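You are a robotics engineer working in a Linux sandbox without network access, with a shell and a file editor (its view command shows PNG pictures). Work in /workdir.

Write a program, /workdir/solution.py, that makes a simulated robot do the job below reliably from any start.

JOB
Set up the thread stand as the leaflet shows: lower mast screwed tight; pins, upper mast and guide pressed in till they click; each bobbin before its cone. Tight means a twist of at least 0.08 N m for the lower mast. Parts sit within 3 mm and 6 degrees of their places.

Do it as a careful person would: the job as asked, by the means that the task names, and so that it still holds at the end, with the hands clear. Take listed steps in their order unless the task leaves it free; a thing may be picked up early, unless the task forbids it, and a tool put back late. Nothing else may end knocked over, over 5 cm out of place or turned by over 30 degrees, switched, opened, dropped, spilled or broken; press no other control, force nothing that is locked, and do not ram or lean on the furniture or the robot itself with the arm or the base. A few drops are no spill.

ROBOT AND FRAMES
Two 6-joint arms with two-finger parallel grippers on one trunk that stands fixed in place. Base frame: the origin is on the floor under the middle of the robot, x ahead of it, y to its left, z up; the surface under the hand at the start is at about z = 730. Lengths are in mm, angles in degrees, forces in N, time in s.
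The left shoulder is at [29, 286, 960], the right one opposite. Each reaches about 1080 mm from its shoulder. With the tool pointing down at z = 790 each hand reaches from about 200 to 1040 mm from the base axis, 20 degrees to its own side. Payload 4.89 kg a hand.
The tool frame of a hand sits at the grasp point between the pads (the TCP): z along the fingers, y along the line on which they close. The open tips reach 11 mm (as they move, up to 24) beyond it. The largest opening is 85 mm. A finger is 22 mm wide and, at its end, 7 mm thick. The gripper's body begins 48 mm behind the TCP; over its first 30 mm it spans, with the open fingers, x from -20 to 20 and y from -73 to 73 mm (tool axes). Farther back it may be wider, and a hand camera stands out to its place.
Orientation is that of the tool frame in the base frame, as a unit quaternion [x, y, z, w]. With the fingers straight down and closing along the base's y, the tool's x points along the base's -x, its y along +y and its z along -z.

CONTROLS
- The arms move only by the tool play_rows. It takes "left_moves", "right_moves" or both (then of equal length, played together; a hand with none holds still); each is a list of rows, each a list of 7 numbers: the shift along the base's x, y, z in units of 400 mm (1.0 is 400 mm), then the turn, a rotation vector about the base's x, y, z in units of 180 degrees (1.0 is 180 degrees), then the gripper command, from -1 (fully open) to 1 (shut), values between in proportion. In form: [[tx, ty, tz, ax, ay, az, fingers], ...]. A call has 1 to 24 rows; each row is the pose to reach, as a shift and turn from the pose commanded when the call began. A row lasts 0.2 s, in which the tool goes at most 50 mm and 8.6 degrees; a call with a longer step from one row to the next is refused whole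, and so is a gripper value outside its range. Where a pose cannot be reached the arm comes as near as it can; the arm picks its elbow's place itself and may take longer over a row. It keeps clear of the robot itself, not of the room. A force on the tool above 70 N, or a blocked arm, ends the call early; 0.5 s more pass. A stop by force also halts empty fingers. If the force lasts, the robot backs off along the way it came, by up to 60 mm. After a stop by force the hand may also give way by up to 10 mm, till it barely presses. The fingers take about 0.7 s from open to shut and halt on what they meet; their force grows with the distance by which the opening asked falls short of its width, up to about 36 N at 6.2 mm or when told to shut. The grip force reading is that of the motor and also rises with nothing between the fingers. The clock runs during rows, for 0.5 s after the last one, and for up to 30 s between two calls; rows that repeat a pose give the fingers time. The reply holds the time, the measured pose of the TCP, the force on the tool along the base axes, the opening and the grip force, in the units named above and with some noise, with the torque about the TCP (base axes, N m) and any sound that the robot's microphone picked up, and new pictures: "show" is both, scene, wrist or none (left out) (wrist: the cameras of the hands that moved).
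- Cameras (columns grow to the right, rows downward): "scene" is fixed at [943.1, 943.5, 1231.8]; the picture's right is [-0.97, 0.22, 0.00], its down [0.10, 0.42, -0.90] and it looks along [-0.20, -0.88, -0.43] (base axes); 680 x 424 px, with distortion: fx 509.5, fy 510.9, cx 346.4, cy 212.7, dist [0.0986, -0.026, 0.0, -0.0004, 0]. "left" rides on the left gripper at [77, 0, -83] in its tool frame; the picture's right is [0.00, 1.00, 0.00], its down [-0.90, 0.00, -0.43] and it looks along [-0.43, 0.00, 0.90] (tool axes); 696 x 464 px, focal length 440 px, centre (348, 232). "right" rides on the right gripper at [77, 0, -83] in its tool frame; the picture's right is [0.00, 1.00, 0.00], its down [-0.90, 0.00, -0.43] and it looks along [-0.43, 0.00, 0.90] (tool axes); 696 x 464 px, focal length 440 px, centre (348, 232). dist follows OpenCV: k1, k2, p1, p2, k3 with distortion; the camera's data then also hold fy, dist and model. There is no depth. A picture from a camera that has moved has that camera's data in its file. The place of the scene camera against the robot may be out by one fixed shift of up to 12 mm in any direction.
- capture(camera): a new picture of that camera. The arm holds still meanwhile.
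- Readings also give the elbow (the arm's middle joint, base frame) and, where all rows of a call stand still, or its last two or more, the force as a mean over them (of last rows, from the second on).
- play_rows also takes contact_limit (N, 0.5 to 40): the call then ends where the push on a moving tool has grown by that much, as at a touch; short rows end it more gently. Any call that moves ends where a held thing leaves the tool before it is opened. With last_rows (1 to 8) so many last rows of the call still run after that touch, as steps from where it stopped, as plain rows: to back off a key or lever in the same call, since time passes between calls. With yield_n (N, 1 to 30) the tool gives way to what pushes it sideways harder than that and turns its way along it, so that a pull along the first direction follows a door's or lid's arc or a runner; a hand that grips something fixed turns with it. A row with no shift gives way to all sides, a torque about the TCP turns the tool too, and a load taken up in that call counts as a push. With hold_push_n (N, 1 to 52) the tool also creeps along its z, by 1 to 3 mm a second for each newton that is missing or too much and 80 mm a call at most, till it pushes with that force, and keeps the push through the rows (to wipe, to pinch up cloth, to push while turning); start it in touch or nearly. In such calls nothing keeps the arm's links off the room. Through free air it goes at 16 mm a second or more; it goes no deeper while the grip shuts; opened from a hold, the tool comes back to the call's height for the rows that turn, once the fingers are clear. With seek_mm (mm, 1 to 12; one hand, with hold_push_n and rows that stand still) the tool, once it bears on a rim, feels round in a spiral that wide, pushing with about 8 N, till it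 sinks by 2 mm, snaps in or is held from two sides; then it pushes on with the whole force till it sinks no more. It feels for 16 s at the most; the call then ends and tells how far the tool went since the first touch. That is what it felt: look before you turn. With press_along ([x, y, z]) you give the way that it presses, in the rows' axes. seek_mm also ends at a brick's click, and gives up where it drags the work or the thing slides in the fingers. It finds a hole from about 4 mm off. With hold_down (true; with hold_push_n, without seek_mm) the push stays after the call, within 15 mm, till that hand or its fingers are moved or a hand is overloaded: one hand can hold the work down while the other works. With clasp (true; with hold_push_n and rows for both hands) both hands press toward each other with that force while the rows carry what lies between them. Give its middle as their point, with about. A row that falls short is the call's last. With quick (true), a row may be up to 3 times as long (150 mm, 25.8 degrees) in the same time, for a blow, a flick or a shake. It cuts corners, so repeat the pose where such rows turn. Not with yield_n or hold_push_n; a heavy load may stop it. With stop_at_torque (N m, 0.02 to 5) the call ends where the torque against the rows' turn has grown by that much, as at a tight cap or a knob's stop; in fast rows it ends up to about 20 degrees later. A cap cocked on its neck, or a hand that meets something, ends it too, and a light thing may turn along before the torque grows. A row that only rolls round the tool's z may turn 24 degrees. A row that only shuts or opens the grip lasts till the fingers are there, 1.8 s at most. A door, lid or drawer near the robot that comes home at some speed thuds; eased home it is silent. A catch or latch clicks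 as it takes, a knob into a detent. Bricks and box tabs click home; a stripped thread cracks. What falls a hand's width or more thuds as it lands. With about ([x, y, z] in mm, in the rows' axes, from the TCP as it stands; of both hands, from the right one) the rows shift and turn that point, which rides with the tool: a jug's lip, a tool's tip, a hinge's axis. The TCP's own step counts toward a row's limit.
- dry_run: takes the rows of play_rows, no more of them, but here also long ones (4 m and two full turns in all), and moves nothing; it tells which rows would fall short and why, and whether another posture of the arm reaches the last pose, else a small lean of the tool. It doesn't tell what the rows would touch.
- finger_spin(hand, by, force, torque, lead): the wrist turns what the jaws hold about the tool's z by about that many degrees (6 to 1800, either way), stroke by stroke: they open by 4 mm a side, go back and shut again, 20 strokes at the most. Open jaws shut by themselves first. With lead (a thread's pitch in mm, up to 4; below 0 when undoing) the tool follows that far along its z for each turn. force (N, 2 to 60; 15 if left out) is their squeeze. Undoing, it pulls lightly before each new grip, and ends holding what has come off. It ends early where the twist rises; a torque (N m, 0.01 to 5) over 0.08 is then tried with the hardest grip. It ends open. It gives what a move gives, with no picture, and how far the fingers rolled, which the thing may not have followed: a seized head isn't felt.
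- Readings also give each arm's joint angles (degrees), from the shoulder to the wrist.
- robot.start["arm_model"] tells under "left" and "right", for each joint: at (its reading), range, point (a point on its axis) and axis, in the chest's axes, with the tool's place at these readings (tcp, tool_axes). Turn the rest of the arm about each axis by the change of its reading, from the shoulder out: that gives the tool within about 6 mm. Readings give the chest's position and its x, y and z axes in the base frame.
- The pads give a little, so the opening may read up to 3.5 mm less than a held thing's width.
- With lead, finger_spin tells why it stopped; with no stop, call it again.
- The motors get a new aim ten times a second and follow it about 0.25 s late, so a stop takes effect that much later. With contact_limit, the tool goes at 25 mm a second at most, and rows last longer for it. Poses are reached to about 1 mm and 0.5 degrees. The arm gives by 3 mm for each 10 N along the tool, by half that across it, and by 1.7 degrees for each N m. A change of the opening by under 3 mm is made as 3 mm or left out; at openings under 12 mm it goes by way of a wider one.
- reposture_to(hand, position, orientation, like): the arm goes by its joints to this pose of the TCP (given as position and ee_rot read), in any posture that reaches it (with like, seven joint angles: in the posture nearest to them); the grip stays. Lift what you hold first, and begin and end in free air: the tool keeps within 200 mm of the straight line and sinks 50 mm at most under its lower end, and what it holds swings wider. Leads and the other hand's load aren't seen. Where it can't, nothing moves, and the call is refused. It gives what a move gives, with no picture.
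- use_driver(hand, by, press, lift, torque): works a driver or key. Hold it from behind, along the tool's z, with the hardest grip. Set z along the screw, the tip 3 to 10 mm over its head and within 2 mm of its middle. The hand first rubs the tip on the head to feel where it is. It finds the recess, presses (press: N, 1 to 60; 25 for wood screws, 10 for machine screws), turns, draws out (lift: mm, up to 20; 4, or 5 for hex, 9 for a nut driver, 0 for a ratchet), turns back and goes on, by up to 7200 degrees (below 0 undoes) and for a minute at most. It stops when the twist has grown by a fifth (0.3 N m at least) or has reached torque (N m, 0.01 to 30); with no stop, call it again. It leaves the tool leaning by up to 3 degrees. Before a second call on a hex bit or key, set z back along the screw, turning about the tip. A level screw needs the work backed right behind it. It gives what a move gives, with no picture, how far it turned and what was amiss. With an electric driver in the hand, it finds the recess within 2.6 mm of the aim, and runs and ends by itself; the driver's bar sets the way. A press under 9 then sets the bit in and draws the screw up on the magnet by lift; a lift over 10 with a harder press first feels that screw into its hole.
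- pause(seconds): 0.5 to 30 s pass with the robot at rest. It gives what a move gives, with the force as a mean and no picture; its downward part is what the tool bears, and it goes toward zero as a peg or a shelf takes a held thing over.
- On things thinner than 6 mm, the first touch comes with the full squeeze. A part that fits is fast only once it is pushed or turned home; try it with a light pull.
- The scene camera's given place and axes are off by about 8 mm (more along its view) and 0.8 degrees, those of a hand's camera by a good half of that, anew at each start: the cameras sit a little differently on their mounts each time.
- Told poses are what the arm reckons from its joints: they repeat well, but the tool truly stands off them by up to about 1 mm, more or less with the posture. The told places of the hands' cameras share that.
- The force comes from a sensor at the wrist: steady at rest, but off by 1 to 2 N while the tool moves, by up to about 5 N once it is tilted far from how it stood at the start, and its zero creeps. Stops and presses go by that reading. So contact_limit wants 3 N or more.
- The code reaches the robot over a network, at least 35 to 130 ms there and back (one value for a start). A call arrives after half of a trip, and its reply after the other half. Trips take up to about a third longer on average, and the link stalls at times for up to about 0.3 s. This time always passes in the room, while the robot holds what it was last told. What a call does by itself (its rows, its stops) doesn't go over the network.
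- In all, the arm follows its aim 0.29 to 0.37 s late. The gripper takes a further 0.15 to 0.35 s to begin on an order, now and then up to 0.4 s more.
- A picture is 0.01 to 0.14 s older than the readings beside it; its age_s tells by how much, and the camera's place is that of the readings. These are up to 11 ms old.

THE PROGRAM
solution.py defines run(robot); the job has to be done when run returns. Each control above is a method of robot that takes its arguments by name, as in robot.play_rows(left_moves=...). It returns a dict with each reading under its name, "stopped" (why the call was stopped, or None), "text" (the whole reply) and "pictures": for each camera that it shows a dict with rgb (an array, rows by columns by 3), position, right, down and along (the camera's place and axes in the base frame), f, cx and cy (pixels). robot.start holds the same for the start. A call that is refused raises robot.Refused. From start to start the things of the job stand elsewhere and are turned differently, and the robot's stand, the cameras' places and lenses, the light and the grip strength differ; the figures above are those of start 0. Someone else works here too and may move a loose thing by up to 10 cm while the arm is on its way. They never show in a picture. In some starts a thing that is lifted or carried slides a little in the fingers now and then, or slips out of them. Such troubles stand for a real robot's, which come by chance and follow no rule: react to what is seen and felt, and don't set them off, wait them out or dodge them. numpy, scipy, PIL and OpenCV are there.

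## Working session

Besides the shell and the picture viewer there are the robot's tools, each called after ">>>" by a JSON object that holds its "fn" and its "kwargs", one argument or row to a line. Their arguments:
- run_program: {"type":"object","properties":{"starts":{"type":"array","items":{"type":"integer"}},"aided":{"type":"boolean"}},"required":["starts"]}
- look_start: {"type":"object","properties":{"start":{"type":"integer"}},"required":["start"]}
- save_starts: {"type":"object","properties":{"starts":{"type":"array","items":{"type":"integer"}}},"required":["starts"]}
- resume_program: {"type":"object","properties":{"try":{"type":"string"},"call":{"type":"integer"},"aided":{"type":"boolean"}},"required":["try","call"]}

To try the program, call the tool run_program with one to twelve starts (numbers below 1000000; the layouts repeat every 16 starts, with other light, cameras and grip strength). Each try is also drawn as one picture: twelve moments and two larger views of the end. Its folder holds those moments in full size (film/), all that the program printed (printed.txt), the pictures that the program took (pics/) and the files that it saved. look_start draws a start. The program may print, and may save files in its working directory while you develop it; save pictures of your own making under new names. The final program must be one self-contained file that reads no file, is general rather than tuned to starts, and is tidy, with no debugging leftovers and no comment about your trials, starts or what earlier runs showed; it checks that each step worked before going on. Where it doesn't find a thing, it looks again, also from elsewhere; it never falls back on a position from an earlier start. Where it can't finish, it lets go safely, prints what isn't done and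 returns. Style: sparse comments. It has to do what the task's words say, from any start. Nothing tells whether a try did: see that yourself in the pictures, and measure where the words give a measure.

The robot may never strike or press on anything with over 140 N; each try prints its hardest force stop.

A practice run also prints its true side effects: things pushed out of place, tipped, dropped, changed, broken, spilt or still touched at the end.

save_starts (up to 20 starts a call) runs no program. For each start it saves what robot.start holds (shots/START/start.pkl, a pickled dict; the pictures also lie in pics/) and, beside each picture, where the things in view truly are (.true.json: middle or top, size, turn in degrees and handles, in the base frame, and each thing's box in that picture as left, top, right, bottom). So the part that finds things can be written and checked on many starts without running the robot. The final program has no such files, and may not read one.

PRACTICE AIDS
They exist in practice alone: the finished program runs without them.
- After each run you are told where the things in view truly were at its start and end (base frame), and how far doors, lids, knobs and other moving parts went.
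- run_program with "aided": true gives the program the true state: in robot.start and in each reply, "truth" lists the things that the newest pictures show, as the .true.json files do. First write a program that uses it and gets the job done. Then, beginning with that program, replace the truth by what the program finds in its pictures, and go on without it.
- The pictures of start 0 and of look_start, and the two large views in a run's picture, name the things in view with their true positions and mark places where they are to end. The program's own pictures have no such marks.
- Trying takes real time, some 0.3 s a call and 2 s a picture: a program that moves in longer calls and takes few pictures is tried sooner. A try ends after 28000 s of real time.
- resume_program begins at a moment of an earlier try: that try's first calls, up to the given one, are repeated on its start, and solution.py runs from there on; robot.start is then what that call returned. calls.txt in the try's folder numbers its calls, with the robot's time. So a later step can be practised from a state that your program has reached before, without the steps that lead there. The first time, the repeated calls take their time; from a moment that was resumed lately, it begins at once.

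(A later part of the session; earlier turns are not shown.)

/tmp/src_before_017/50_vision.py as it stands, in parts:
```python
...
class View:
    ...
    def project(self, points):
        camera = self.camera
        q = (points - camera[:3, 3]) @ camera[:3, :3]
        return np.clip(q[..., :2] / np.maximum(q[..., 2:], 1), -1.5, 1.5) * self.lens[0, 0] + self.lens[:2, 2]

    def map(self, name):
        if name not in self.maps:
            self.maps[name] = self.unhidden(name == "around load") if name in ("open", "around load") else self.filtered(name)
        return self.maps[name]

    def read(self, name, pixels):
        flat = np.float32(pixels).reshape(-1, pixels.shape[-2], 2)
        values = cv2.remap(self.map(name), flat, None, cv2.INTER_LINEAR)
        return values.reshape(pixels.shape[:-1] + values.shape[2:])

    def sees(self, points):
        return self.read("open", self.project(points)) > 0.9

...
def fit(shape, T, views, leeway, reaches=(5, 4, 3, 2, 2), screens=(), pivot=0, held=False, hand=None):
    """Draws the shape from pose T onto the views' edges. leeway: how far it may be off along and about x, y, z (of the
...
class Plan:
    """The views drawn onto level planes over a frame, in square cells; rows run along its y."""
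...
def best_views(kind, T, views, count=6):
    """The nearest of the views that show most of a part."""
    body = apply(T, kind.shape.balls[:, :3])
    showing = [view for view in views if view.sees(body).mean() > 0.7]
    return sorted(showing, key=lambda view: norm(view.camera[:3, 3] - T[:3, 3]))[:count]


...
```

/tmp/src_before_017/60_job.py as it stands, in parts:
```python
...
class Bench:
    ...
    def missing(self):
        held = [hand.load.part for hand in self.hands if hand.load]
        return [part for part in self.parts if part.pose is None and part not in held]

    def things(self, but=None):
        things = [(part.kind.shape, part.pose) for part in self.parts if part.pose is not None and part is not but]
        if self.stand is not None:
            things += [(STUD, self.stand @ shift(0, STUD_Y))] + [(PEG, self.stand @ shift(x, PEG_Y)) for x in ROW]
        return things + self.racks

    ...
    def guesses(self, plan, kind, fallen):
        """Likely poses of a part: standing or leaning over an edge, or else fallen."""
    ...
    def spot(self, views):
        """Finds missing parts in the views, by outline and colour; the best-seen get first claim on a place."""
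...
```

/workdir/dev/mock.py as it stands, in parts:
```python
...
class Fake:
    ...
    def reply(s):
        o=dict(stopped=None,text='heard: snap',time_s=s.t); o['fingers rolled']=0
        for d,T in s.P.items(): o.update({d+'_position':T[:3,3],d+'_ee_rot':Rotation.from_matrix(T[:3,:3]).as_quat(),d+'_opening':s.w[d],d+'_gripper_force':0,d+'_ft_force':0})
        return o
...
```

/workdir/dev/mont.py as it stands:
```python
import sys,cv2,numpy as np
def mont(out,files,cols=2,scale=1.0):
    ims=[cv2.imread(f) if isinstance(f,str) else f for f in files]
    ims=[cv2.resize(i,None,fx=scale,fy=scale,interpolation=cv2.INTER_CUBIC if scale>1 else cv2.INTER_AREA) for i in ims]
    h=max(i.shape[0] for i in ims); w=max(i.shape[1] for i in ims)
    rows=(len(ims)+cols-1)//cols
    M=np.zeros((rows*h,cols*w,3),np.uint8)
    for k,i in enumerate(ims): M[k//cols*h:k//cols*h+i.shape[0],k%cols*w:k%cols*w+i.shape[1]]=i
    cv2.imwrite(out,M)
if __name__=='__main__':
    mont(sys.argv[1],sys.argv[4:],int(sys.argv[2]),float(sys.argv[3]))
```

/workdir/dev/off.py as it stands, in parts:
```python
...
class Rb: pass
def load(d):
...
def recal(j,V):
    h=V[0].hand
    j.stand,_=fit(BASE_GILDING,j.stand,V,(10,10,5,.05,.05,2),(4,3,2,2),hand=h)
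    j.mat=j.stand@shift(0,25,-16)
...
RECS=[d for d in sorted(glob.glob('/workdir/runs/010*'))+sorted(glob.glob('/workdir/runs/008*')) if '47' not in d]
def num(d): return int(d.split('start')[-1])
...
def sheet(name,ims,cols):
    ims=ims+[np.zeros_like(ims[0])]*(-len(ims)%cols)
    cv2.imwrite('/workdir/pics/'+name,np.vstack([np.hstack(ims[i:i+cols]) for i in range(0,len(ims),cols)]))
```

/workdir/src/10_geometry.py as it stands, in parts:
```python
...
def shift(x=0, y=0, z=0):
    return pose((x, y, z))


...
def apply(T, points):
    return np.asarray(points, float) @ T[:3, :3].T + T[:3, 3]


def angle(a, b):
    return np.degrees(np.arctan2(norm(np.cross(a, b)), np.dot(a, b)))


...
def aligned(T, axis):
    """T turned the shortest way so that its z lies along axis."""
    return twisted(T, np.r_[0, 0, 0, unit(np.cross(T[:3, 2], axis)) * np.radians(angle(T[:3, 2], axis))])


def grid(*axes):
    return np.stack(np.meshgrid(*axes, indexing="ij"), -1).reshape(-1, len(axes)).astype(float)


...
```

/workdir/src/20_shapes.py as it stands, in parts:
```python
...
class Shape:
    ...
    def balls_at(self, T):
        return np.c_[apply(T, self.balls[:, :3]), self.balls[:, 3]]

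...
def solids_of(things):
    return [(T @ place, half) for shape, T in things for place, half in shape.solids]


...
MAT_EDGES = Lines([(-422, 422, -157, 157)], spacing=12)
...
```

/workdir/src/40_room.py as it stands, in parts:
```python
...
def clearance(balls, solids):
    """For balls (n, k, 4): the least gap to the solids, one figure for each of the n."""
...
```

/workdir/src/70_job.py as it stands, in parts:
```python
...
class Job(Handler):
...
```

```bash
cd /workdir && cat dev/off.py dev/rec.py dev/build.sh dev/resume.py dev/sum.py dev/mock.py
```

```text
import sys,glob,pickle,json,os,time
sys.path.insert(0,'/workdir/dev')
from mont import mont
exec(compile(''.join(open(f).read() for f in sorted(glob.glob('/workdir/src/*.py'))),'sol','exec'))
np.set_printoptions(precision=2,suppress=True,linewidth=170)
class Rb: pass
def load(d):
    r=pickle.load(open(d+'/rec.pkl','rb')); rb=Rb(); rb.start=r['start']; j=Job(rb); j.mat=r['mat']; j.stand=r['stand']; H={h.side:h for h in j.hands}
    for h in j.hands: h.mount=r['mounts'][h.side]
    V=[]
    for v in r['views']:
        H[v['side']].opening=v['opening']; w=View(v['picture'],H[v['side']]); w.rec=v; V.append(w)
    last=[o for n,k,o in r['log'] if 'left_position' in o][-1]
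    for h in j.hands: h.note(last)
    return j,V,r
def desc(T,side='left'):
    s,ro,_=posture(side,T[None]); return f"{T[:3,3].round()} yaw {heading(-T[:3,0]):.0f} tilt {np.degrees(np.arcsin(-T[2,0])):.0f} strain {s[0]:.2f} roll {ro[0]:.0f}"
def draw(view,shape,T,im=None,col=(0,0,255),k=1):
    if im is None: im=cv2.resize(view.picture['rgb'][...,::-1],None,fx=k,fy=k,interpolation=cv2.INTER_CUBIC)
    p,_=shape.outline(apply(inv(T),view.camera[:3,3])); px=(view.project(apply(T,p))+.5)*k-.5
    for x,y in px: cv2.circle(im,(int(round(x)),int(round(y))),1 if k>1 else 0,col,-1)
    return im
def crop(view,point,half=40,k=4,shapes=()):
    im=cv2.resize(view.picture['rgb'][...,::-1],None,fx=k,fy=k,interpolation=cv2.INTER_CUBIC)
    for s,T,c in shapes: draw(view,s,T,im,c,k)
    c=(view.project(np.array(point,float))+.5)*k
    return cv2.getRectSubPix(im,(2*half*k,2*half*k),(float(c[0]),float(c[1])))
def recal(j,V):
    h=V[0].hand
    j.stand,_=fit(BASE_GILDING,j.stand,V,(10,10,5,.05,.05,2),(4,3,2,2),hand=h)
    j.mat=j.stand@shift(0,25,-16)
def truth(start):
    d='/workdir/shots/%d/pics/'%(start%16); seen={}
    for c in ('scene','left','right'):
        for t in json.load(open(d+'000_%s.true.json'%c))['things']: seen[(t['name'],*t['centre'])]=t
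    return list(seen.values())
RECS=[d for d in sorted(glob.glob('/workdir/runs/010*'))+sorted(glob.glob('/workdir/runs/008*')) if '47' not in d]
def num(d): return int(d.split('start')[-1])
def ladder(v,T,r,zs,point,half=39,k=8,rings=()):
    im=cv2.resize(v.picture['rgb'][...,::-1],None,fx=k,fy=k,interpolation=cv2.INTER_CUBIC)
    eye=apply(inv(T),v.camera[:3,3]); near=unit(eye*[1,1,0])
    for z in zs:
        x,y=(v.project(apply(T,z*Z+r*near))+.5)*k-.5
        cv2.circle(im,(int(x),int(y)),2,(0,0,255),-1); cv2.putText(im,str(z),(int(x)+8,int(y)+4),0,.4,(0,255,0),1)
    for rr,z in rings:
        for x,y in (v.project(apply(T,z*Z+rr*SPINS[:,:3,0]))+.5)*k-.5: cv2.circle(im,(int(x),int(y)),1,(255,255,0),-1)
    c=(v.project(np.array(point,float))+.5)*k
    return cv2.getRectSubPix(im,(2*half*k,2*half*k),(float(c[0]),float(c[1])))
def state(j,v):
    j.stand=v.rec['stand']
    for p,(T,s) in zip(j.parts,v.rec['parts']): p.pose,p.seated=T,s
    j.racks=[(CUP if c else STUD,T) for c,T in v.rec['racks']]
    j.hand=v.hand; ld=v.rec['load']; j.hand.load=ld and Load(j.parts[ld[0]],ld[1],ld[2])
def sheet(name,ims,cols):
    ims=ims+[np.zeros_like(ims[0])]*(-len(ims)%cols)
    cv2.imwrite('/workdir/pics/'+name,np.vstack([np.hstack(ims[i:i+cols]) for i in range(0,len(ims),cols)]))


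# ---- dev tail: records calls
import pickle as _pk, time as _time
np.set_printoptions(suppress=True)
class _Rec:
    def __init__(s,r): s._r=r; s.start=r.start; s.Refused=r.Refused; s.log=[]
    def __getattr__(s,n):
        f=getattr(s._r,n)
        def g(**k):
            out=f(**k); s.log.append((n,k,out))
            for l in out.get('text','').splitlines():
                if l.startswith('heard') and 'snap' not in l: print('  !!',len(s.log),l)
            st=out.get('stopped')
            if st and 'as much as was asked' not in st and 'bears again' not in st and n!='finger_spin': print('  !!',len(s.log),st[:200])
            return out
        return g
_run=run
_snap=Hand.snap
_VIEWS=[]
def _snap2(self):
    before=self.pose; v=_snap(self); j=_JOB[0]
    _VIEWS.append(dict(call=len(self.robot.log),side=self.side,picture=v.picture,opening=v.opening,aim=before,stand=j.stand,
        parts=[(p.pose,p.seated) for p in j.parts],racks=[(s is CUP,T) for s,T in j.racks],load=self.load and (j.parts.index(self.load.part),self.load.inside,self.load.width)))
    if j.hand.calibrated: print(' [v%d c%d]'%(len(_VIEWS)-1,len(self.robot.log)),end='')
    return v
Hand.snap=_snap2
_JOB=[]
_init=Job.__init__
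def _init2(self,r): _JOB.append(self); _init(self,r)
Job.__init__=_init2
_STATES=[]
_do=Job.do_step
def _do2(j,kind,seat):
    if len(_STATES)==sum(p.seated for p in j.parts):
        _STATES.append(dict(call=len(j.robot.log),side=j.hand.side,stand=j.stand,parts=[(p.pose,p.seated) for p in j.parts],racks=[(s is CUP,T) for s,T in j.racks],mat=j.mat,
            mounts={h.side:h.mount for h in j.hands},cal={h.side:h.calibrated for h in j.hands},fingers={h.side:h.fingers for h in j.hands}))
    return _do(j,kind,seat)
Job.do_step=_do2
def run(robot):
    r=_Rec(robot); t=_time.time()
    try: _run(r)
    finally:
        j=_JOB[0]
        log=[(n,k,{a:b for a,b in o.items() if a!='pictures'}) for n,k,o in r.log]
        _pk.dump(dict(states=_STATES,views=_VIEWS,log=log,start=robot.start,mounts={h.side:h.mount for h in j.hands},mat=j.mat,stand=j.stand),open('rec.pkl','wb'))
        print('real %.0f s, cpu %.0f s'%(_time.time()-t,_time.process_time()))
#!/bin/bash
# with tails: keeps the lines marked #D; without: the final program
cd /workdir
if [ $# -gt 0 ]; then cat src/*.py "$@" > solution.py; else cat src/*.py | grep -v '#D$' > solution.py; fi
python3 -c "import ast;ast.parse(open('solution.py').read())"
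#!/usr/bin/env python3
"""resume.py RUN STEP [extra tail]: builds solution.py that goes on before step STEP (0-based) of that run; prints the call to resume from"""
import pickle,sys,base64,subprocess
run,step=sys.argv[1],int(sys.argv[2]); r=pickle.load(open('/workdir/runs/'+run+'/rec.pkl','rb'))
if 'states' in r: st=r['states'][step]
else:
    v=r['views'][int(sys.argv[3])]; sys.argv.pop(3)
    st=dict(call=v['call'],side=v['side'],stand=v['stand'],parts=v['parts'],racks=v['racks'],mat=r['mat'],mounts=r['mounts'],cal={'left':True,'right':False},fingers={'left':v['opening'],'right':85})
    import numpy as np
    seats=[(0,54,0)]+[(x,0,z) for z in (-12,0,4,99) for x in (-80,0,80)]+[(x,-52,0) for x in (-80,0,80)]
    used=set(); parts=list(st['parts'])
    groups=[[0],[1,2,3],[1,2,3],[1,2,3],[4,5,6],[4,5,6],[4,5,6],[7],[8],[9],[10,11,12],[10,11,12],[10,11,12],[13],[14],[15]]
    for s,g in list(zip(seats,groups))[:step]:
        T=np.eye(4); T[:3,3]=s; T=st['stand']@T
        i=min((i for i in g if i not in used),key=lambda i:np.linalg.norm(parts[i][0][:3,3]-T[:3,3])); used.add(i); parts[i]=(T,True)
    st['parts']=parts
open('/tmp/resume_tail.py','w').write('''
import base64 as _b
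_ST=_pk.loads(_b.b64decode(%r))
def _bearings(self):
    self.mat,self.stand=_ST['mat'],_ST['stand']; self.racks=[(CUP if c else STUD,T) for c,T in _ST['racks']]
    for p,(T,s) in zip(self.parts,_ST['parts']): p.pose,p.seated=T,s
    for h in self.hands:
        h.mount,h.calibrated,h.fingers=_ST['mounts'][h.side],_ST['cal'][h.side],_ST['fingers'][h.side]
        if h.side==_ST['side']: self.hand=h
Job.get_bearings=_bearings
_note=Hand.note
def _note2(self,reply,aim=None):
    if self.side+'_opening' not in reply: reply={**_ST['reply'],**{k:v for k,v in reply.items() if k=='pictures'}}
    return _note(self,reply,aim)
Hand.note=_note2
'''%(base64.b64encode(pickle.dumps({**st,'reply':[o for n,k,o in r['log'][:st['call']] if 'left_position' in o][-1]})),))
subprocess.check_call(['/workdir/dev/build.sh','dev/rec.py','/tmp/resume_tail.py']+sys.argv[3:])
print('resume from call',st['call'])
import sys,re
for d in sys.argv[1:]:
    t=open(d+'/printed.txt').read(); print('==',d)
    f=lambda p:[float(x) for x in re.findall(p,t)]
    g=lambda x:('%g'%x).replace('0.','.',1) if 0<abs(x)<1 else '%g'%x
    for name,p in (('close',r'close (\d\S+)'),('hand',r' hand (\d\S+)'),('stand',r'stand (\d\S+)'),('lean',r'lean (\d\S+)'),('seat',r' seat (\d\S+)')):
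        x=sorted(f(p)); print(' ',name,' '.join(map(g,x[:4])),'..',g(x[len(x)//2]) if x else '',end=';')
    print()
    N=lambda s:sum(float(x)**2 for x in s.split()[:2])**.5
    print('  leans',' '.join(g(round(N(s),1)) for s in re.findall(r'lean \S+ \[(.*?)\]',t)),' seats',' '.join(g(round(N(s),1)) for s in re.findall(r' seat \d\S+ \[(.*?)\]',t)))
    print('  sunk',' | '.join(' '.join(re.findall(r'sunk (\S+)',l)) for l in t.splitlines() if 'sunk' in l))
    print('  left',' '.join(map(g,f(r' left (-?\d+\.\d)'))))
    print('  tilt',' '.join(a[0]+b for a,b in re.findall(r'(left|right) cost \S+ tilt (\S+)',t)),' grip',sorted(set(re.findall(r'(\d+)N',t))),'t',re.findall(r'OK t (\d+)',t)[-1:])
    for l in t.splitlines():
        if re.search(r'SLID',l): print('   ',re.search(r'\[v\d+ c\d+\] hand [^S]*SLID',l).group(0))
        if re.search(r'PRESS|!!|: |spot|Error|real |calib|Not done',l): print('   ',l[-250:])
"""kinematic dry run of the planning: mock.py layout..."""
exec(open('/workdir/dev/off.py').read())
import io,contextlib,re
L=pickle.load(open('/workdir/dev/layouts.pkl','rb'))
class Fake:
    class Refused(Exception): pass
    def __init__(s,start):
        s.start=start; s.t=0; s.P={d:pose(start[d+'_position'],Rotation.from_quat(start[d+'_ee_rot']).as_matrix()) for d in SHOULDERS}; s.w={d:85 for d in SHOULDERS}; s.width=0
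    def reply(s):
        o=dict(stopped=None,text='heard: snap',time_s=s.t); o['fingers rolled']=0
        for d,T in s.P.items(): o.update({d+'_position':T[:3,3],d+'_ee_rot':Rotation.from_matrix(T[:3,:3]).as_quat(),d+'_opening':s.w[d],d+'_gripper_force':0,d+'_ft_force':0})
        return o
    def play_rows(s,**k):
        for d in SHOULDERS:
            if rows:=k.get(d+'_moves'):
                R=np.array(rows); s.P[d]=twisted(s.P[d],R[-1,:6]*np.repeat([400,np.pi],3)); w=(1-R[-1,6])/2*85; s.w[d]=w if w else s.width
                st=np.diff(np.vstack([np.zeros(3),R[:,:3]*400]),axis=0); assert norm(st,axis=1).max()<50
                s.t+=.6+(np.maximum(norm(st,axis=1)/25,.2).sum() if 'contact_limit' in k else .2*len(rows))
        return s.reply()
    def finger_spin(s,**k): s.t+=100; return {**s.reply(),'stopped':'torque'}
Hand.snap=lambda h:None
Job.refit=lambda j,p,T,*a:(setattr(j.robot,'width',p.kind.width),(T,1))[1]
Job.check_load=lambda j,v:None
Job.check_stand=Job.shows=lambda *a:True
Job.lean=lambda *a:np.zeros(3)
Job.calibrate=lambda j,v:setattr(j.hand,'calibrated',True)
Job.search=lambda *a:None
def make(n):
    l=L[n]; j=Job(Fake(pickle.load(open('/workdir/shots/%d/start.pkl'%n,'rb')))); j.mat,j.stand=l['mat'],l['stand']; j.racks=[(CUP if c else STUD,T) for c,T in l['racks']]
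    for p,T in zip(j.parts,l['parts']): p.pose=T
    return j
if __name__=='__main__':
  for n in map(int,sys.argv[1:]):
    j=make(n); o=io.StringIO(); t=time.process_time()
    with contextlib.redirect_stdout(o):
        try: j.use(j.hands[0]); j.assemble(); j.withdraw()
        except Lost as e: print('FAILED:',e)
    o=o.getvalue()
    print(n,'t%.0f cpu%.0f'%(j.robot.t,time.process_time()-t),' '.join(a[0]+b+('!%s'%c if float(c)>4 else '') for a,c,b in re.findall(r'(left|right) cost (\S+) tilt (\S+)',o)),sorted(set(re.findall(r'[a-zA-Z ]+: .*',o))))
```

```bash
cd /workdir && cat dev/t_drop.py dev/mk_drop2.py; cat runs/019_start56/printed.txt | tail -30; cat > /tmp/a.py <<'E'
exec(open('/workdir/dev/off.py').read())
j,V,r=load('/workdir/runs/019_start56')
print(len(V))
tr={}
for n,k,o in r['log']:
    for t in o.get('truth',[]) or []:
        tr[t['name']+str(np.round(np.array(t['centre'])/10))]=(n,t)
for k,(n,t) in tr.items(): print(k,{a:b for a,b in t.items() if a not in('name','box')})
sheet('s019.png',[cv2.resize(v.picture['rgb'][...,::-1],None,fx=.8,fy=.8) for v in V[5:13]],3)
E
python3 /tmp/a.py
```

```text
# ---- dev tail: drops parts, then surveys
_cm=colour_match
def colour_match(kind,*a): return 1 if kind.rack else _cm(kind,*a)
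def _drops(j):
    rng=np.random.default_rng(int(j.stand[0,3]*10))
    todo=[(LOWER_MAST,30),(PIN,35),(PIN,15),(UPPER_MAST,100),(HOLDER,125),(HOLDER,60),(CAP,130),(CAP,130),(BOBBINS[0],35),(BOBBINS[1],60),(CONES[2],130),(GUIDE,200)]
    used=[]
    for kind,h in todo:
        try:
            parts=[p for p in j.loose(kind)]
            solids=furniture(j.mat)+solids_of(j.things())
            spots=apply(j.mat,grid(range(-300,301,30),range(-90,91,30),[0])); spots=spots[clearance(np.c_[spots,0*spots[:,0]+30][:,None],solids)>25]
            spots=[s for s in rng.permutation(spots) if all(norm(s-u)>70 for u in used)]
            for s in spots[:6]:
                place=moved(aligned(j.mat,Z),s-j.mat[:3,3]+(h+16*(clearance(np.r_[s,12][None,None],j.ground()[2:])[0]<0))*Z)
                if choice:=j.plan(parts,place,0): break
            used.append(s); j.take(*choice); j.travel(j.tool_at(place,0))
            print('DROP',kind.name,h,apply(inv(j.stand),s).round()); j.hand.set_fingers(85); j.robot.pause(seconds=1)
        except Lost as e: print('lost',e)
    j.survey(SURVEY); j.survey(SURVEY,330,15)
Job.assemble=_drops
import pickle,sys,base64,subprocess,numpy as np
r=pickle.load(open('/workdir/runs/'+sys.argv[1]+'/rec.pkl','rb')); v=r['views'][-1]
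parts=list(v['parts']); i=min((i for i,(T,s) in enumerate(parts) if T is not None),key=lambda i:np.linalg.norm(parts[i][0][:3,3]-(v['aim']@[0,0,80,1])[:3])); parts[i]=(None,False)
st=dict(mat=r['mat'],stand=r['stand'],mounts=r['mounts'],parts=parts,racks=v['racks'])
open('/tmp/tail.py','w').write('''
import base64 as _b
_ST=_pk.loads(_b.b64decode(%r))
def _bearings(self):
    self.mat,self.stand=_ST['mat'],_ST['stand']; self.racks=[(CUP if c else STUD,T) for c,T in _ST['racks']]
    for p,(T,s) in zip(self.parts,_ST['parts']): p.pose,p.seated=T,s
    self.hand=self.hands[0]; self.hand.mount=_ST['mounts']['left']; self.hand.calibrated=True
Job.get_bearings=_bearings
def _drops(j):
    for kind,h,tilt,(x,y) in %s:
        try:
            place=moved(aligned(j.mat,Z),apply(j.mat,[x,y,h])-j.mat[:3,3])
            choice=j.plan(j.loose(kind),place,0)
            if not choice: continue
            j.take(*choice); T=j.tool_at(place,0)
            opts=[pose(T[:3,3],(turn(Z,a)@turn(Y,tilt)@turn(Z,-a)@T)[:3,:3]) for a in range(0,360,20)]
            opts=[o for o in opts if posture('left',o[None])[0][0]<.8]
            j.travel(max(opts,key=lambda o:clearance(j.hand.balls(o[None]),j.ground()+j.obstacles(j.hand))[0]))
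            print('DROP',kind.name,h); j.hand.set_fingers(85); j.robot.pause(seconds=1)
        except Lost as e: print('lost',e)
    j.survey(SURVEY); j.survey(SURVEY,330,15)
Job.assemble=_drops
'''%(base64.b64encode(pickle.dumps(st)),sys.argv[2]))
subprocess.check_call(['/workdir/dev/build.sh','dev/rec.py','/tmp/tail.py']); print(len(r['log']))
plan red cone left cost 0.4 tilt 10 tip 58.2 [v0 c2] close 0.83 [ 0.1 -0.1  0. ] 0.0 grip 41.6/43.3 37N
DROP red cone 90
  !! 9 heard: thud, thud, thud
plan cone holder left cost 0.9 tilt 20 tip 22.5 [v1 c11] close 0.89 [ 0.5  0.1 -0.1] 0.0 grip 25.3/26.4 37N
DROP cone holder 90
  !! 17 heard: thud
plan cap left cost 0.1 tilt 0 tip 6.0 [v2 c21] close 0.89 [ 0.2 -0.6 -0.3] 0.0 grip 16.6/16.8 37N
DROP cap 90
  !! 27 heard: thud
plan cream bobbin left cost 0.6 tilt 0 tip 2.5 [v3 c30] close 0.90 [ 0.2 -0.   0. ] 0.0 grip 20.5/19.5 37N
DROP cream bobbin 90
  !! 36 heard: thud
plan guide left cost 0.1 tilt 0 tip 5.0 [v4 c39] close 0.79 [ 0.2 -0.  -0.6] 0.1 grip 16.0/16.4 37N
DROP guide 200
  !! 45 heard: thud
 [v5 c48] [v6 c51] [v7 c53] [v8 c55] [v9 c57] [v10 c59] [v11 c61] [v12 c63] [v13 c65] [v14 c67] [v15 c69] [v16 c71] [v17 c73] [v18 c75] [v19 c77] [v20 c79]real 134 s, cpu 5 s
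21
stand base[72.  5. 75.] {'centre': [725.0, 53.0, 754.0], 'size': [246.0, 146.0, 31.0], 'yaw': -135.0, 'tilt': 0, 'foot_top_z': [739.0, 770.0]}
cone holder[ 61. -13.  76.] {'centre': [610.0, -133.0, 759.0], 'size': [48.0, 48.0, 40.0], 'yaw': -165.0, 'tilt': 0, 'foot_top_z': [739.0, 779.0]}
red thread cone[ 68. -20.  79.] {'centre': [683.0, -204.0, 787.0], 'size': [54.0, 54.0, 95.0], 'yaw': -43.0, 'tilt': 0, 'foot_top_z': [739.0, 834.0]}
spool cap[ 50. -26.  75.] {'centre': [498.0, -258.0, 750.0], 'size': [27.0, 28.0, 21.0], 'yaw': 134.0, 'tilt': 1, 'foot_top_z': [739.0, 760.0]}
red wound bobbin[89. 23. 74.] {'centre': [893.0, 226.0, 745.0], 'size': [20.0, 21.0, 12.0], 'yaw': -157.0, 'tilt': 0, 'foot_top_z': [739.0, 751.0]}
cone holder[97. 22. 76.] {'centre': [973.0, 225.0, 759.0], 'size': [48.0, 48.0, 40.0], 'yaw': 109.0, 'tilt': 1, 'foot_top_z': [739.0, 780.0]}
cream thread cone[104.  28.  79.] {'centre': [1040.0, 277.0, 786.0], 'size': [54.0, 54.0, 95.0], 'yaw': -9.0, 'tilt': 0, 'foot_top_z': [739.0, 834.0]}
spool cap[81. 18. 75.] {'centre': [808.0, 184.0, 749.0], 'size': [27.0, 28.0, 21.0], 'yaw': 27.0, 'tilt': 0, 'foot_top_z': [739.0, 760.0]}
cream wound bobbin[73. -9. 74.] {'centre': [731.0, -94.0, 745.0], 'size': [20.0, 21.0, 12.0], 'yaw': -65.0, 'tilt': 1, 'foot_top_z': [739.0, 751.0]}
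cone holder[58. -1. 76.] {'centre': [575.0, -9.0, 759.0], 'size': [48.0, 48.0, 40.0], 'yaw': 128.0, 'tilt': 0, 'foot_top_z': [739.0, 779.0]}
teal thread cone[91. 13. 79.] {'centre': [908.0, 133.0, 786.0], 'size': [54.0, 54.0, 95.0], 'yaw': 60.0, 'tilt': 0, 'foot_top_z': [739.0, 834.0]}
spool cap[70.  3. 76.] {'centre': [699.0, 34.0, 765.0], 'size': [27.0, 28.0, 21.0], 'yaw': -130.0, 'tilt': 0, 'foot_top_z': [755.0, 776.0]}
teal wound bobbin[84. -4. 74.] {'centre': [836.0, -37.0, 745.0], 'size': [20.0, 21.0, 12.0], 'yaw': -134.0, 'tilt': 0, 'foot_top_z': [739.0, 751.0]}
spool pin[104.  17.  80.] {'centre': [1040.0, 169.0, 802.0], 'size': [8.0, 8.0, 126.0], 'yaw': -135.0, 'tilt': 0, 'foot_top_z': [739.0, 865.0]}
spool pin[89. 31. 80.] {'centre': [893.0, 312.0, 802.0], 'size': [8.0, 8.0, 126.0], 'yaw': -124.0, 'tilt': 0, 'foot_top_z': [739.0, 865.0]}
spool pin[ 65. -12.  74.] {'centre': [652.0, -124.0, 743.0], 'size': [8.0, 8.0, 126.0], 'yaw': -11.0, 'tilt': 90, 'foot_top_z': [737.0, 748.0]}
red thread cone[ 68. -20.  82.] {'centre': [682.0, -204.0, 816.0], 'size': [54.0, 54.0, 95.0], 'yaw': -43.0, 'tilt': 0, 'foot_top_z': [768.0, 864.0]}
red thread cone[ 50. -28.  89.] {'centre': [500.0, -278.0, 894.0], 'size': [54.0, 54.0, 95.0], 'yaw': -64.0, 'tilt': 60, 'foot_top_z': [843.0, 945.0]}
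red thread cone[ 29. -51.  22.] {'centre': [286.0, -507.0, 221.0], 'size': [54.0, 54.0, 95.0], 'yaw': -168.0, 'tilt': 52, 'foot_top_z': [162.0, 280.0]}
red thread cone[ -12. -101.    2.] {'centre': [-116.0, -1013.0, 23.0], 'size': [54.0, 54.0, 95.0], 'yaw': 125.0, 'tilt': 96, 'foot_top_z': [-20.0, 66.0]}
red thread cone[ -11. -102.    2.] {'centre': [-113.0, -1016.0, 23.0], 'size': [54.0, 54.0, 95.0], 'yaw': 126.0, 'tilt': 96, 'foot_top_z': [-20.0, 65.0]}
cone holder[97. 22. 79.] {'centre': [973.0, 224.0, 789.0], 'size': [48.0, 48.0, 40.0], 'yaw': 109.0, 'tilt': 1, 'foot_top_z': [769.0, 810.0]}
cone holder[96. 35. 87.] {'centre': [961.0, 346.0, 873.0], 'size': [48.0, 48.0, 40.0], 'yaw': 138.0, 'tilt': 76, 'foot_top_z': [835.0, 911.0]}
cone holder[96. 34. 76.] {'centre': [959.0, 341.0, 759.0], 'size': [48.0, 48.0, 40.0], 'yaw': 119.0, 'tilt': 0, 'foot_top_z': [739.0, 779.0]}
spool cap[ 50. -26.  78.] {'centre': [498.0, -258.0, 780.0], 'size': [27.0, 28.0, 21.0], 'yaw': 134.0, 'tilt': 1, 'foot_top_z': [769.0, 790.0]}
spool cap[55. -3. 86.] {'centre': [550.0, -30.0, 855.0], 'size': [27.0, 28.0, 21.0], 'yaw': 167.0, 'tilt': 80, 'foot_top_z': [835.0, 874.0]}
spool cap[54. -1. 75.] {'centre': [544.0, -11.0, 752.0], 'size': [27.0, 28.0, 21.0], 'yaw': -169.0, 'tilt': 12, 'foot_top_z': [739.0, 766.0]}
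cream wound bobbin[73. -9. 78.] {'centre': [731.0, -94.0, 775.0], 'size': [20.0, 21.0, 12.0], 'yaw': -65.0, 'tilt': 1, 'foot_top_z': [769.0, 781.0]}
cream wound bobbin[ 72. -15.  85.] {'centre': [725.0, -154.0, 850.0], 'size': [20.0, 21.0, 12.0], 'yaw': -99.0, 'tilt': 74, 'foot_top_z': [836.0, 864.0]}
cream wound bobbin[ 74. -18.  75.] {'centre': [735.0, -176.0, 749.0], 'size': [20.0, 21.0, 12.0], 'yaw': -173.0, 'tilt': 90, 'foot_top_z': [735.0, 763.0]}
```

View /workdir/pics/s019.png

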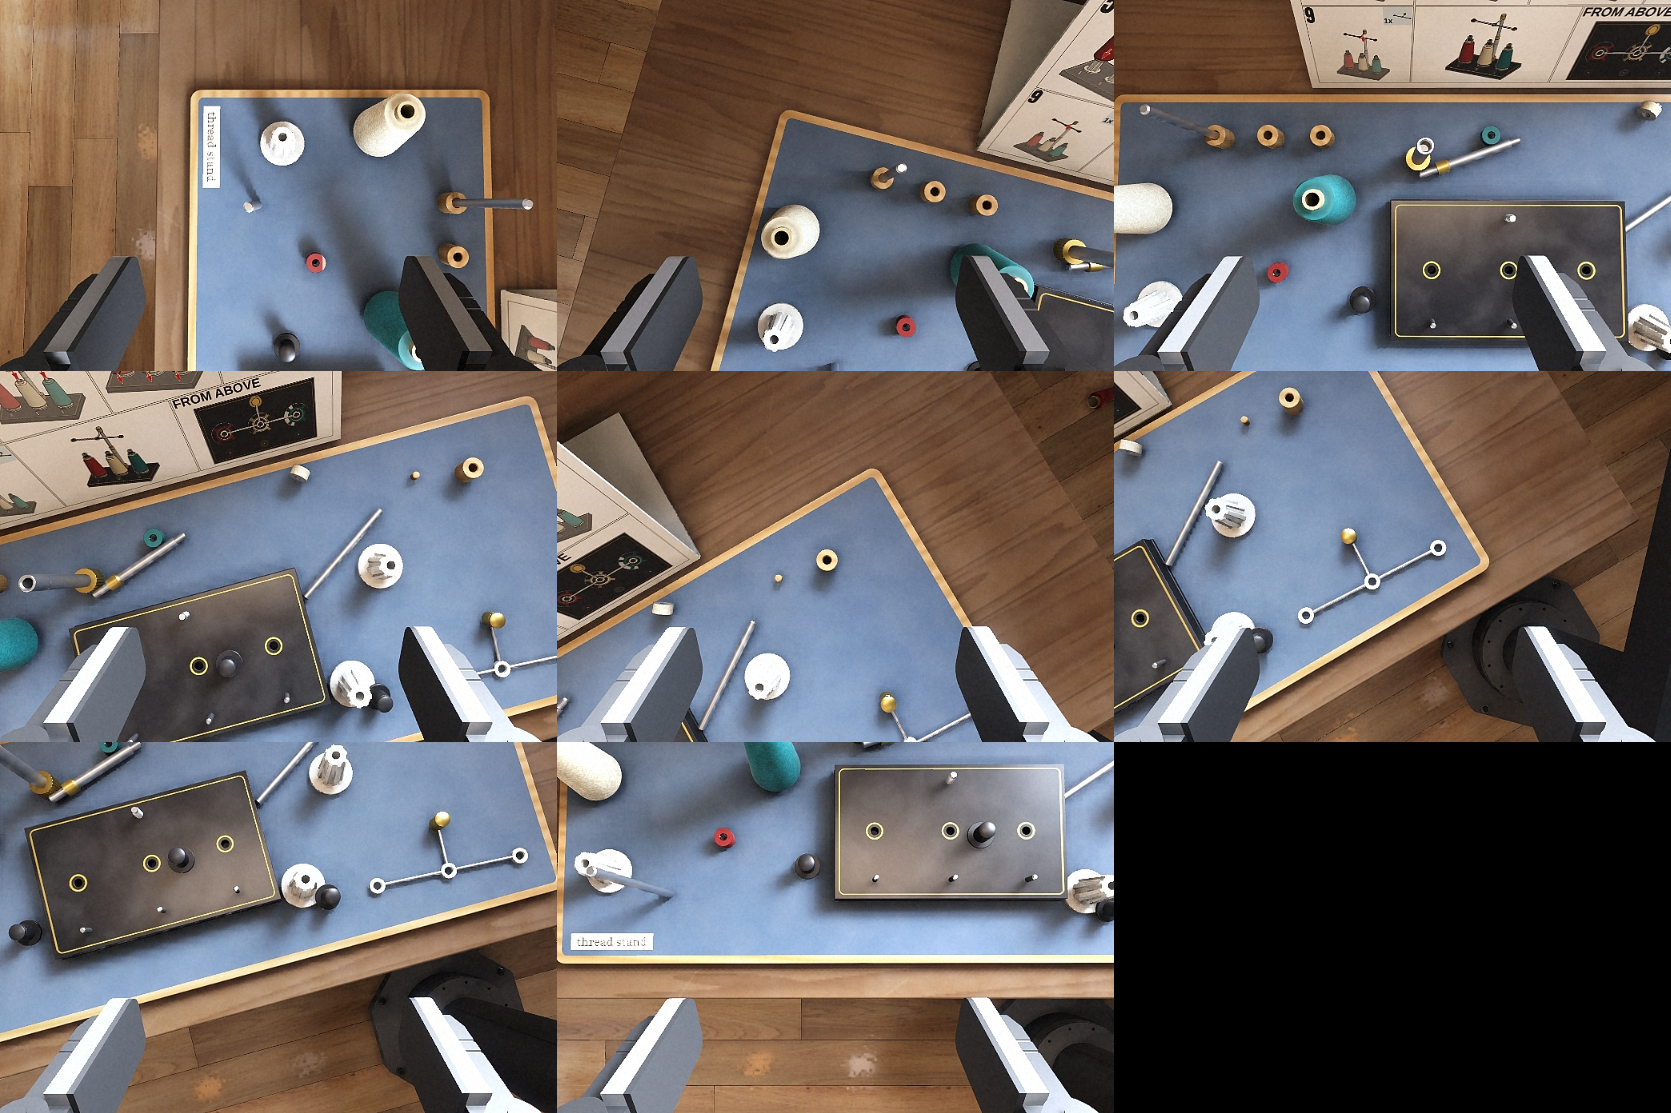

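```bash
cd /workdir && cat dev/mklay.py; cat > /tmp/a.py <<'E'
exec(open('/workdir/dev/off.py').read())
for d in sorted(glob.glob('/workdir/runs/01[1-9]*')):
    if not os.path.exists(d+'/rec.pkl'): print(d,'none'); continue
    r=pickle.load(open(d+'/rec.pkl','rb'))
    print(d,len(r['views']),[ (i) for i,v in enumerate(r['views']) if any(T is not None for T,s in v.get('parts',[]))][:1], os.path.getsize(d+'/rec.pkl')//1e6)
for d in ['018_start56','019_start56','018_start54']:
    r=pickle.load(open('/workdir/runs/'+d+'/rec.pkl','rb'))
    print(d,[k for k in r['log'][-1][2]])
    T=[o for n,k,o in r['log'] if o.get('truth')]
    print(len(T))
E
python3 /tmp/a.py; ls runs/019_start56 runs/019_start56/pics | head -40; cat runs/018_start56/printed.txt | tail -30
```

```text
exec(open('/workdir/dev/off.py').read())
L={}
for d in RECS[:-2]:
    j,V,r=load(d); j.hand=V[0].hand; recal(j,V); j.mat=fit(MAT_EDGES,j.mat,V,(15,15,.01,.01,.01,3),(24,16,12,8,5,3))[0]
    j.spot(V); print(d,[p.kind.name for p in j.missing()])
    L[num(d)%16]=dict(mat=j.mat,stand=j.stand,parts=[p.pose for p in j.parts],racks=[(s is CUP,T) for s,T in j.racks])
for d in ('015_start1','016_start13'):
    L[num(d)]=pickle.load(open('runs/'+d+'/rec.pkl','rb'))['states'][0]; L[num(d)]['parts']=[T for T,_ in L[num(d)]['parts']]
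names={'lower mast':'lower','pin':'spool pin','cone holder':'cone holder','cap':'spool cap','upper mast':'upper','guide':'guide'}
for s in range(16):
    if s in L: continue
    T=truth(s); b=[t for t in T if 'base' in t['name']][0]
    ref=L[0 if b['yaw']<-100 else 1]; stand=moved(ref['stand'],np.r_[b['centre'][:2],754.3]-ref['stand'][:3,3]); M=stand@inv(ref['stand'])
    parts=[]; 
    for (kind,_),R in zip(STEPS,ref['parts']):
        key=names.get(kind.name) or kind.name.replace(' cone',' thread cone').replace(' bobbin',' wound bobbin')
        t=next((t for t in T if key in t['name']),None)
        if t: T.remove(t)
        if t is None or kind.rack or kind is GUIDE: parts.append(M@R); t is None and not kind.rack and print(s,'no',kind.name)
        else: parts.append(shift(*t['centre'][:2],(739 if t['foot_top_z'][0]>733 else 730.5)-.7))
    L[s]=dict(mat=M@ref['mat'],stand=stand,parts=parts,racks=[(c,M@R) for c,R in ref['racks']])
pickle.dump(L,open('/workdir/dev/layouts.pkl','wb'))
/workdir/runs/011_start0 16 [14] 18.0
/workdir/runs/012_start0 109 [14] 109.0
/workdir/runs/013_start0 2 [0] 2.0
/workdir/runs/014_start0 15 [0] 15.0
/workdir/runs/015_start1 82 [14] 83.0
/workdir/runs/016_start13 76 [14] 77.0
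/workdir/runs/017_start49 57 [14] 58.0
/workdir/runs/018_start54 22 [14] 24.0
/workdir/runs/018_start56 23 [14] 25.0
/workdir/runs/019_start56 21 [0] 20.0
018_start56 ['stopped', 'text', 'time_s', 'left_position', 'left_ee_rot', 'left_ft_force', 'left_mean force', 'left_ft_torque', 'left_opening', 'left_gripper_force', 'left_joint angles', 'left_elbow', 'right_position', 'right_ee_rot', 'right_ft_force', 'right_mean force', 'right_ft_torque', 'right_opening', 'right_gripper_force', 'right_joint angles', 'right_elbow', 'chest position', 'chest axes', 'truth']
113
019_start56 ['stopped', 'text', 'time_s', 'left_position', 'left_ee_rot', 'left_ft_force', 'left_mean force', 'left_ft_torque', 'left_opening', 'left_gripper_force', 'left_joint angles', 'left_elbow', 'right_position', 'right_ee_rot', 'right_ft_force', 'right_mean force', 'right_ft_torque', 'right_opening', 'right_gripper_force', 'right_joint angles', 'right_elbow', "left joints allow a turn about the tool's z of", 'chest position', 'chest axes', 'truth']
80
018_start54 ['stopped', 'text', 'time_s', 'left_position', 'left_ee_rot', 'left_ft_force', 'left_mean force', 'left_ft_torque', 'left_opening', 'left_gripper_force', 'left_joint angles', 'left_elbow', 'right_position', 'right_ee_rot', 'right_ft_force', 'right_mean force', 'right_ft_torque', 'right_opening', 'right_gripper_force', 'right_joint angles', 'right_elbow', 'chest position', 'chest axes', 'truth']
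104
runs/019_start56:
calls.txt
film
film.png
pics
printed.txt
rec.pkl
solution.py

runs/019_start56/pics:
144_left.json
144_left.png
155_left.json
155_left.png
166_left.json
166_left.png
176_left.json
176_left.png
187_left.json
187_left.png
197_left.json
197_left.png
200_left.json
200_left.png
202_left.json
202_left.png
204_left.json
204_left.png
206_left.json
206_left.png
209_left.json
209_left.png
211_left.json
211_left.png
213_left.json
213_left.png
215_left.json
215_left.png
217_left.json
217_left.png
plan cap left cost 0.1 tilt 0 tip 6.0 [v20 c87] close 0.90 [ 0.3 -0.4  0. ] 0.0 grip 16.6/16.8 36N
DROP cap 130 [-152.  -34.  -16.]
  !! 93 heard: thud
plan cap left cost 0.1 tilt 0 tip 6.0 [v21 c96] close 0.87 [ 0.2 -0.2 -0.3] 0.0 grip 16.6/16.8 36N
DROP cap 130 [ 28.  -3. -16.]
  !! 102 heard: thud
plan red bobbin left cost 0.9 tilt 10 tip 4.5 [v22 c105] close 0.96 [ 0.1  0.2 -0. ] 0.0 grip 19.8/19.5 37N
DROP red bobbin 35 [-242.   -4.  -16.]
real 213 s, cpu 21 s
Traceback (most recent call last):
  File "solution.py", line 1457, in run
    try: _run(r)
         ~~~~^^^
  File "solution.py", line 1407, in run
    stage()
    ~~~~~^^
  File "solution.py", line 1480, in _drops
    used.append(s); j.take(*choice); j.travel(j.tool_at(place,0))
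                    ~~~~~~^^^^^^^^^
  File "solution.py", line 1088, in take
    self.grip(part, grasp)
    ~~~~~~~~~^^^^^^^^^^^^^
  File "solution.py", line 1067, in grip
    self.travel(part.pose @ grasp @ shift(z=-STAND_OFF))
                ~~~~~~~~~~^~~~~~~
ValueError: matmul: Input operand 0 does not have enough dimensions (has 0, gufunc core with signature (n?,k),(k,m?)->(n?,m?) requires 1)
```

```bash
cd /workdir && cat > dev/sets.py <<'E'
"""survey datasets with true poses: SETS -> (name, job, views, true poses)"""
exec(open('/workdir/dev/off.py').read())
L=pickle.load(open('/workdir/dev/layouts.pkl','rb'))
def _make():
    out=[]
    for d in RECS[:-2]+['/workdir/runs/'+x for x in ('011_start0','015_start1','016_start13','017_start49','018_start54','018_start56')]:
        j,V,r=load(d); V=V[:14]; j.hand=V[0].hand
        if 'states' in r and r['states']: j.stand,j.mat=r['states'][0]['stand'],r['states'][0]['mat']
        else:
            if V[0].rec.get('stand') is not None and '010' not in d: j.stand=r['views'][14]['stand']
            recal(j,V); j.mat=fit(MAT_EDGES,j.mat,V,(15,15,.01,.01,.01,3),(24,16,12,8,5,3))[0]
        l=L[num(d)%16]; M=j.stand@inv(l['stand'])
        out.append(dict(name=os.path.basename(d),views=[dict(picture=v.picture,opening=v.opening) for v in V],side=j.hand.side,mount=j.hand.mount,mat=j.mat,stand=j.stand,true=[M@T for T in l['parts']],start=r['start']))
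    j,V,r=load('/workdir/runs/019_start56')
    for nm,W in (('019a',V[5:13]),('019b',V[5:21])):
        out.append(dict(name=nm,views=[dict(picture=v.picture,opening=v.opening) for v in W],side='left',mount=j.hands[0].mount,mat=j.mat,stand=j.stand,true=None,start=r['start']))
    pickle.dump(out,open('/workdir/dev/sets.pkl','wb'))
if not os.path.exists('/workdir/dev/sets.pkl'): _make()
SETS={s['name']:s for s in pickle.load(open('/workdir/dev/sets.pkl','rb'))}
def get(name):
    s=SETS[name]; rb=Rb(); rb.start=s['start']; j=Job(rb); j.mat,j.stand=s['mat'],s['stand']
    j.hand=h=j.hands[s['side']=='right']; h.mount=s['mount']; V=[]
    for v in s['views']: h.opening=v['opening']; V.append(View(v['picture'],h))
    return j,V,s['true']
E
cat > /tmp/a.py <<'E'
exec(open('/workdir/dev/sets.py').read())
print(list(SETS))
j,V,_=get('019a')
j.hand.reply['time_s']=100
t=time.time(); j.spot(V); print(time.time()-t,[p.kind.name for p in j.missing()])
j,V,_=get('019b')
j.hand.reply['time_s']=100
t=time.time(); j.spot(V); print(time.time()-t,[p.kind.name for p in j.missing()])
E
python3 /tmp/a.py
```

```text
['010_start32', '010_start34', '010_start35', '010_start37', '010_start38', '010_start40', '010_start42', '010_start43', '010_start44', '011_start0', '015_start1', '016_start13', '017_start49', '018_start54', '018_start56', '019a', '019b']
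  spot teal bobbin 0.93 [-15. 142. -16.] 0
  spot guide 0.91 [311. -34. -16.] 0
  spot cap 0.89 [-152.  -34.  -16.] 0
  spot red bobbin 0.87 [-242.   -4.  -15.] 0
  spot cone holder 0.86 [-369.  -39.  -15.] 0
  spot cone holder 0.86 [212.  51. -16.] 0
  spot cone holder 0.82 [150. -62. -16.] 0
  spot pin 0.78 [-305.  140.  -14.] 0
  spot cream cone 0.75 [-381.   64.  -15.] 0
  spot lower mast 0.73 [-93. 117. -16.] 0
  spot teal cone 0.7 [-186.   73.  -15.] 0
  spot cream bobbin 0.6 [332. 127.  -9.] 13
  spot cap 0.89 [172. -82. -13.] 11
  spot cap 0.82 [31. -5. -0.] 0
  spot pin 0.74 [231. 108. -13.] 89
  spot pin 0.62 [-422.  -18.   -7.] 94
13.618770122528076 ['red cone', 'upper mast']
  spot guide 0.9 [311. -34. -16.] 0
  spot cap 0.89 [-152.  -34.  -16.] 0
  spot cap 0.85 [172. -82. -14.] 12
  spot red bobbin 0.85 [-242.   -3.  -16.] 0
  spot cone holder 0.85 [212.  51. -16.] 0
  spot teal bobbin 0.84 [-15. 142. -16.] 0
  spot cone holder 0.84 [-369.  -39.  -15.] 0
  spot pin 0.81 [-305.  140.  -15.] 0
  spot teal cone 0.8 [-186.   73.  -15.] 0
  spot cone holder 0.79 [150. -62. -16.] 0
  spot cream cone 0.77 [-381.   64.  -15.] 0
  spot lower mast 0.68 [-93. 117. -16.] 0
  spot cream bobbin 0.59 [331. 128. -10.] 11
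  spot cap 0.84 [31. -5.  0.] 0
  spot pin 0.7 [231. 108. -12.] 90
  spot upper mast 0.69 [-92. 100.  -8.] 91
17.021660566329956 ['pin', 'red cone']
```

```bash
cd /workdir && cat > dev/cands.py <<'E'
"""dumps all candidates (true and phantom) per dataset: cands.py k n"""
exec(open('/workdir/dev/sets.py').read())
def raw_colour(kind,T,views,mat):
    ground = apply(mat, grid(np.arange(-410, 411, 12), np.arange(-145, 146, 12), [0]))
    ground = ground[np.argsort(norm(ground - T[:3, 3], axis=1))]
    colours = []
    for view in views:
        body, around = apply(T, kind.shape.balls[:, :3]), view.project(ground[view.sees(ground)][:500].tolist() + [T[:3, 3]])
        around = view.read("colour", around)
        around = around[around[:, 2] - around[:, 1] >= np.median(around[:, 2] - around[:, 1])][:100]
        colours.append(np.median(view.read("colour", view.project(body[view.sees(body)])), 0) - np.median(around, 0))
    return np.median(colours,0)
k,n=map(int,sys.argv[1:3]); out=[]
for name in list(SETS)[k::n]:
    if name.startswith('019'): continue
    j,V,true=get(name); j.hand.reply['time_s']=0
    for p,T in zip(j.parts,true): p.pose=T
    for p in j.parts:
        near=best_views(p.kind,p.pose,V); T,s=fit(p.kind.shape,p.pose,near,(4,4,3,6,6,4),(8,6,5,4,3,2),j.things(p),p.kind.shape.middle[2]); p.pose=T
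    true=[p.pose for p in j.parts]
    j.racks=[(p.kind.rack,aligned(p.pose,Z)) for p in j.parts if p.kind.rack]
    plan=Plan(V,j.mat@shift(0,45),(500,270),2)
    for shape in dict.fromkeys(p.kind.shape for p in j.parts):
        mine=[p for p in j.parts if p.kind.shape is shape]; kind=mine[0].kind; keep=[p.pose for p in mine]
        for p in mine: p.pose=None
        for T in j.guesses(plan,kind,True):
            near=best_views(kind,T,V); screens=j.things()
            T,s=fit(shape,T,near,(4,4,3,6,6,4),(5,4,3,2),screens,shape.middle[2])
            if s<.45: continue
            d=[norm(apply(T,shape.middle)-apply(R,shape.middle)) for R in keep]; i=int(np.argmin(d))
            ok=d[i]<5 and angle(T[:3,2],keep[i][:3,2])<12
            balls=shape.balls_at(T)[None]
            on_own=clearance(balls,solids_of([(shape,R) for R in keep]))[0]<-1
            ends=max(fit(shape,T@shift(z=z),near,(.3,)*6,(3,2),screens)[1] for z in (-50,50)) if kind.rack else 0
            out.append(dict(set=name,kind=mine[i].kind.name if ok else kind.name,ok=ok,on_own=on_own,s=s,col=raw_colour(kind,T,near,j.mat),T=T,at=apply(inv(j.mat),apply(T,shape.middle)),tilt=angle(T[:3,2],Z),ends=ends,n=len(near),
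                cparts=clearance(balls,solids_of([(p.kind.shape,p.pose) for p in j.parts if p.pose is not None]))[0],cground=clearance(balls,j.ground())[0],cracks=clearance(balls,solids_of(j.things()))[0]))
        for p,T in zip(mine,keep): p.pose=T
    print(name,len(out),flush=True)
pickle.dump(out,open('/tmp/cands%d.pkl'%k,'wb'))
E
time (python3 dev/cands.py 0 2 & python3 dev/cands.py 1 2; wait); python3 dev/sum.py runs/012_start0 runs/015_start1 runs/016_start13 runs/017_start49 | grep close
```

```text
010_start32 96
010_start34 95
010_start35 204
010_start37 208
010_start40 303
010_start38 277
010_start42 375
010_start43 395
011_start0 480
010_start44 454
016_start13 577
015_start1 543
018_start54 664
017_start49 638
018_start56 753
  close  .. ;  hand .61 .63 .66 .68 .. .78;  stand .01 .01 .03 .03 .. .98;  lean  .. ;  seat .27 .33 .79 .8 .. .82;
    cone holder: the fingers closed to 0 mm, not on it
  close .74 .78 .79 .8 .. .83;  hand .56 .62 .63 .64 .. .8;  stand .79 .84 .85 .88 .. .93;  lean  .. ;  seat .71 .73 .76 .77 .. .83;
  close .73 .73 .78 .81 .. .87;  hand .56 .56 .65 .67 .. .83;  stand .91 .97 .97 .98 .. .98;  lean  .. ;  seat .68 .69 .7 .71 .. .82;
  close .32 .57 .58 .58 .. .61;  hand .78 .82 .9 .. .82;  stand .94 .95 .96 .. .95;  lean  .. ;  seat .78 .8 .84 .. .8;
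    plan pin left cost 0.6 tilt 0 tip 102.0plan pin left cost 10.6 tilt -90 tip 112.0 [v24 c85] close 0.32 [4.2 0.1 6.7] 4.8pin: it is not where it was
    pin: the fingers didn't close on it
    pin: the fingers didn't close on it
    pin: the fingers didn't close on it
    pin: the fingers didn't close on it
    pin: the fingers didn't close on it
    pin: the fingers didn't close on it
    pin: the fingers didn't close on it
    pin: the fingers didn't close on it
real	4m26.481s
user	8m12.416s
sys	0m6.352s
```

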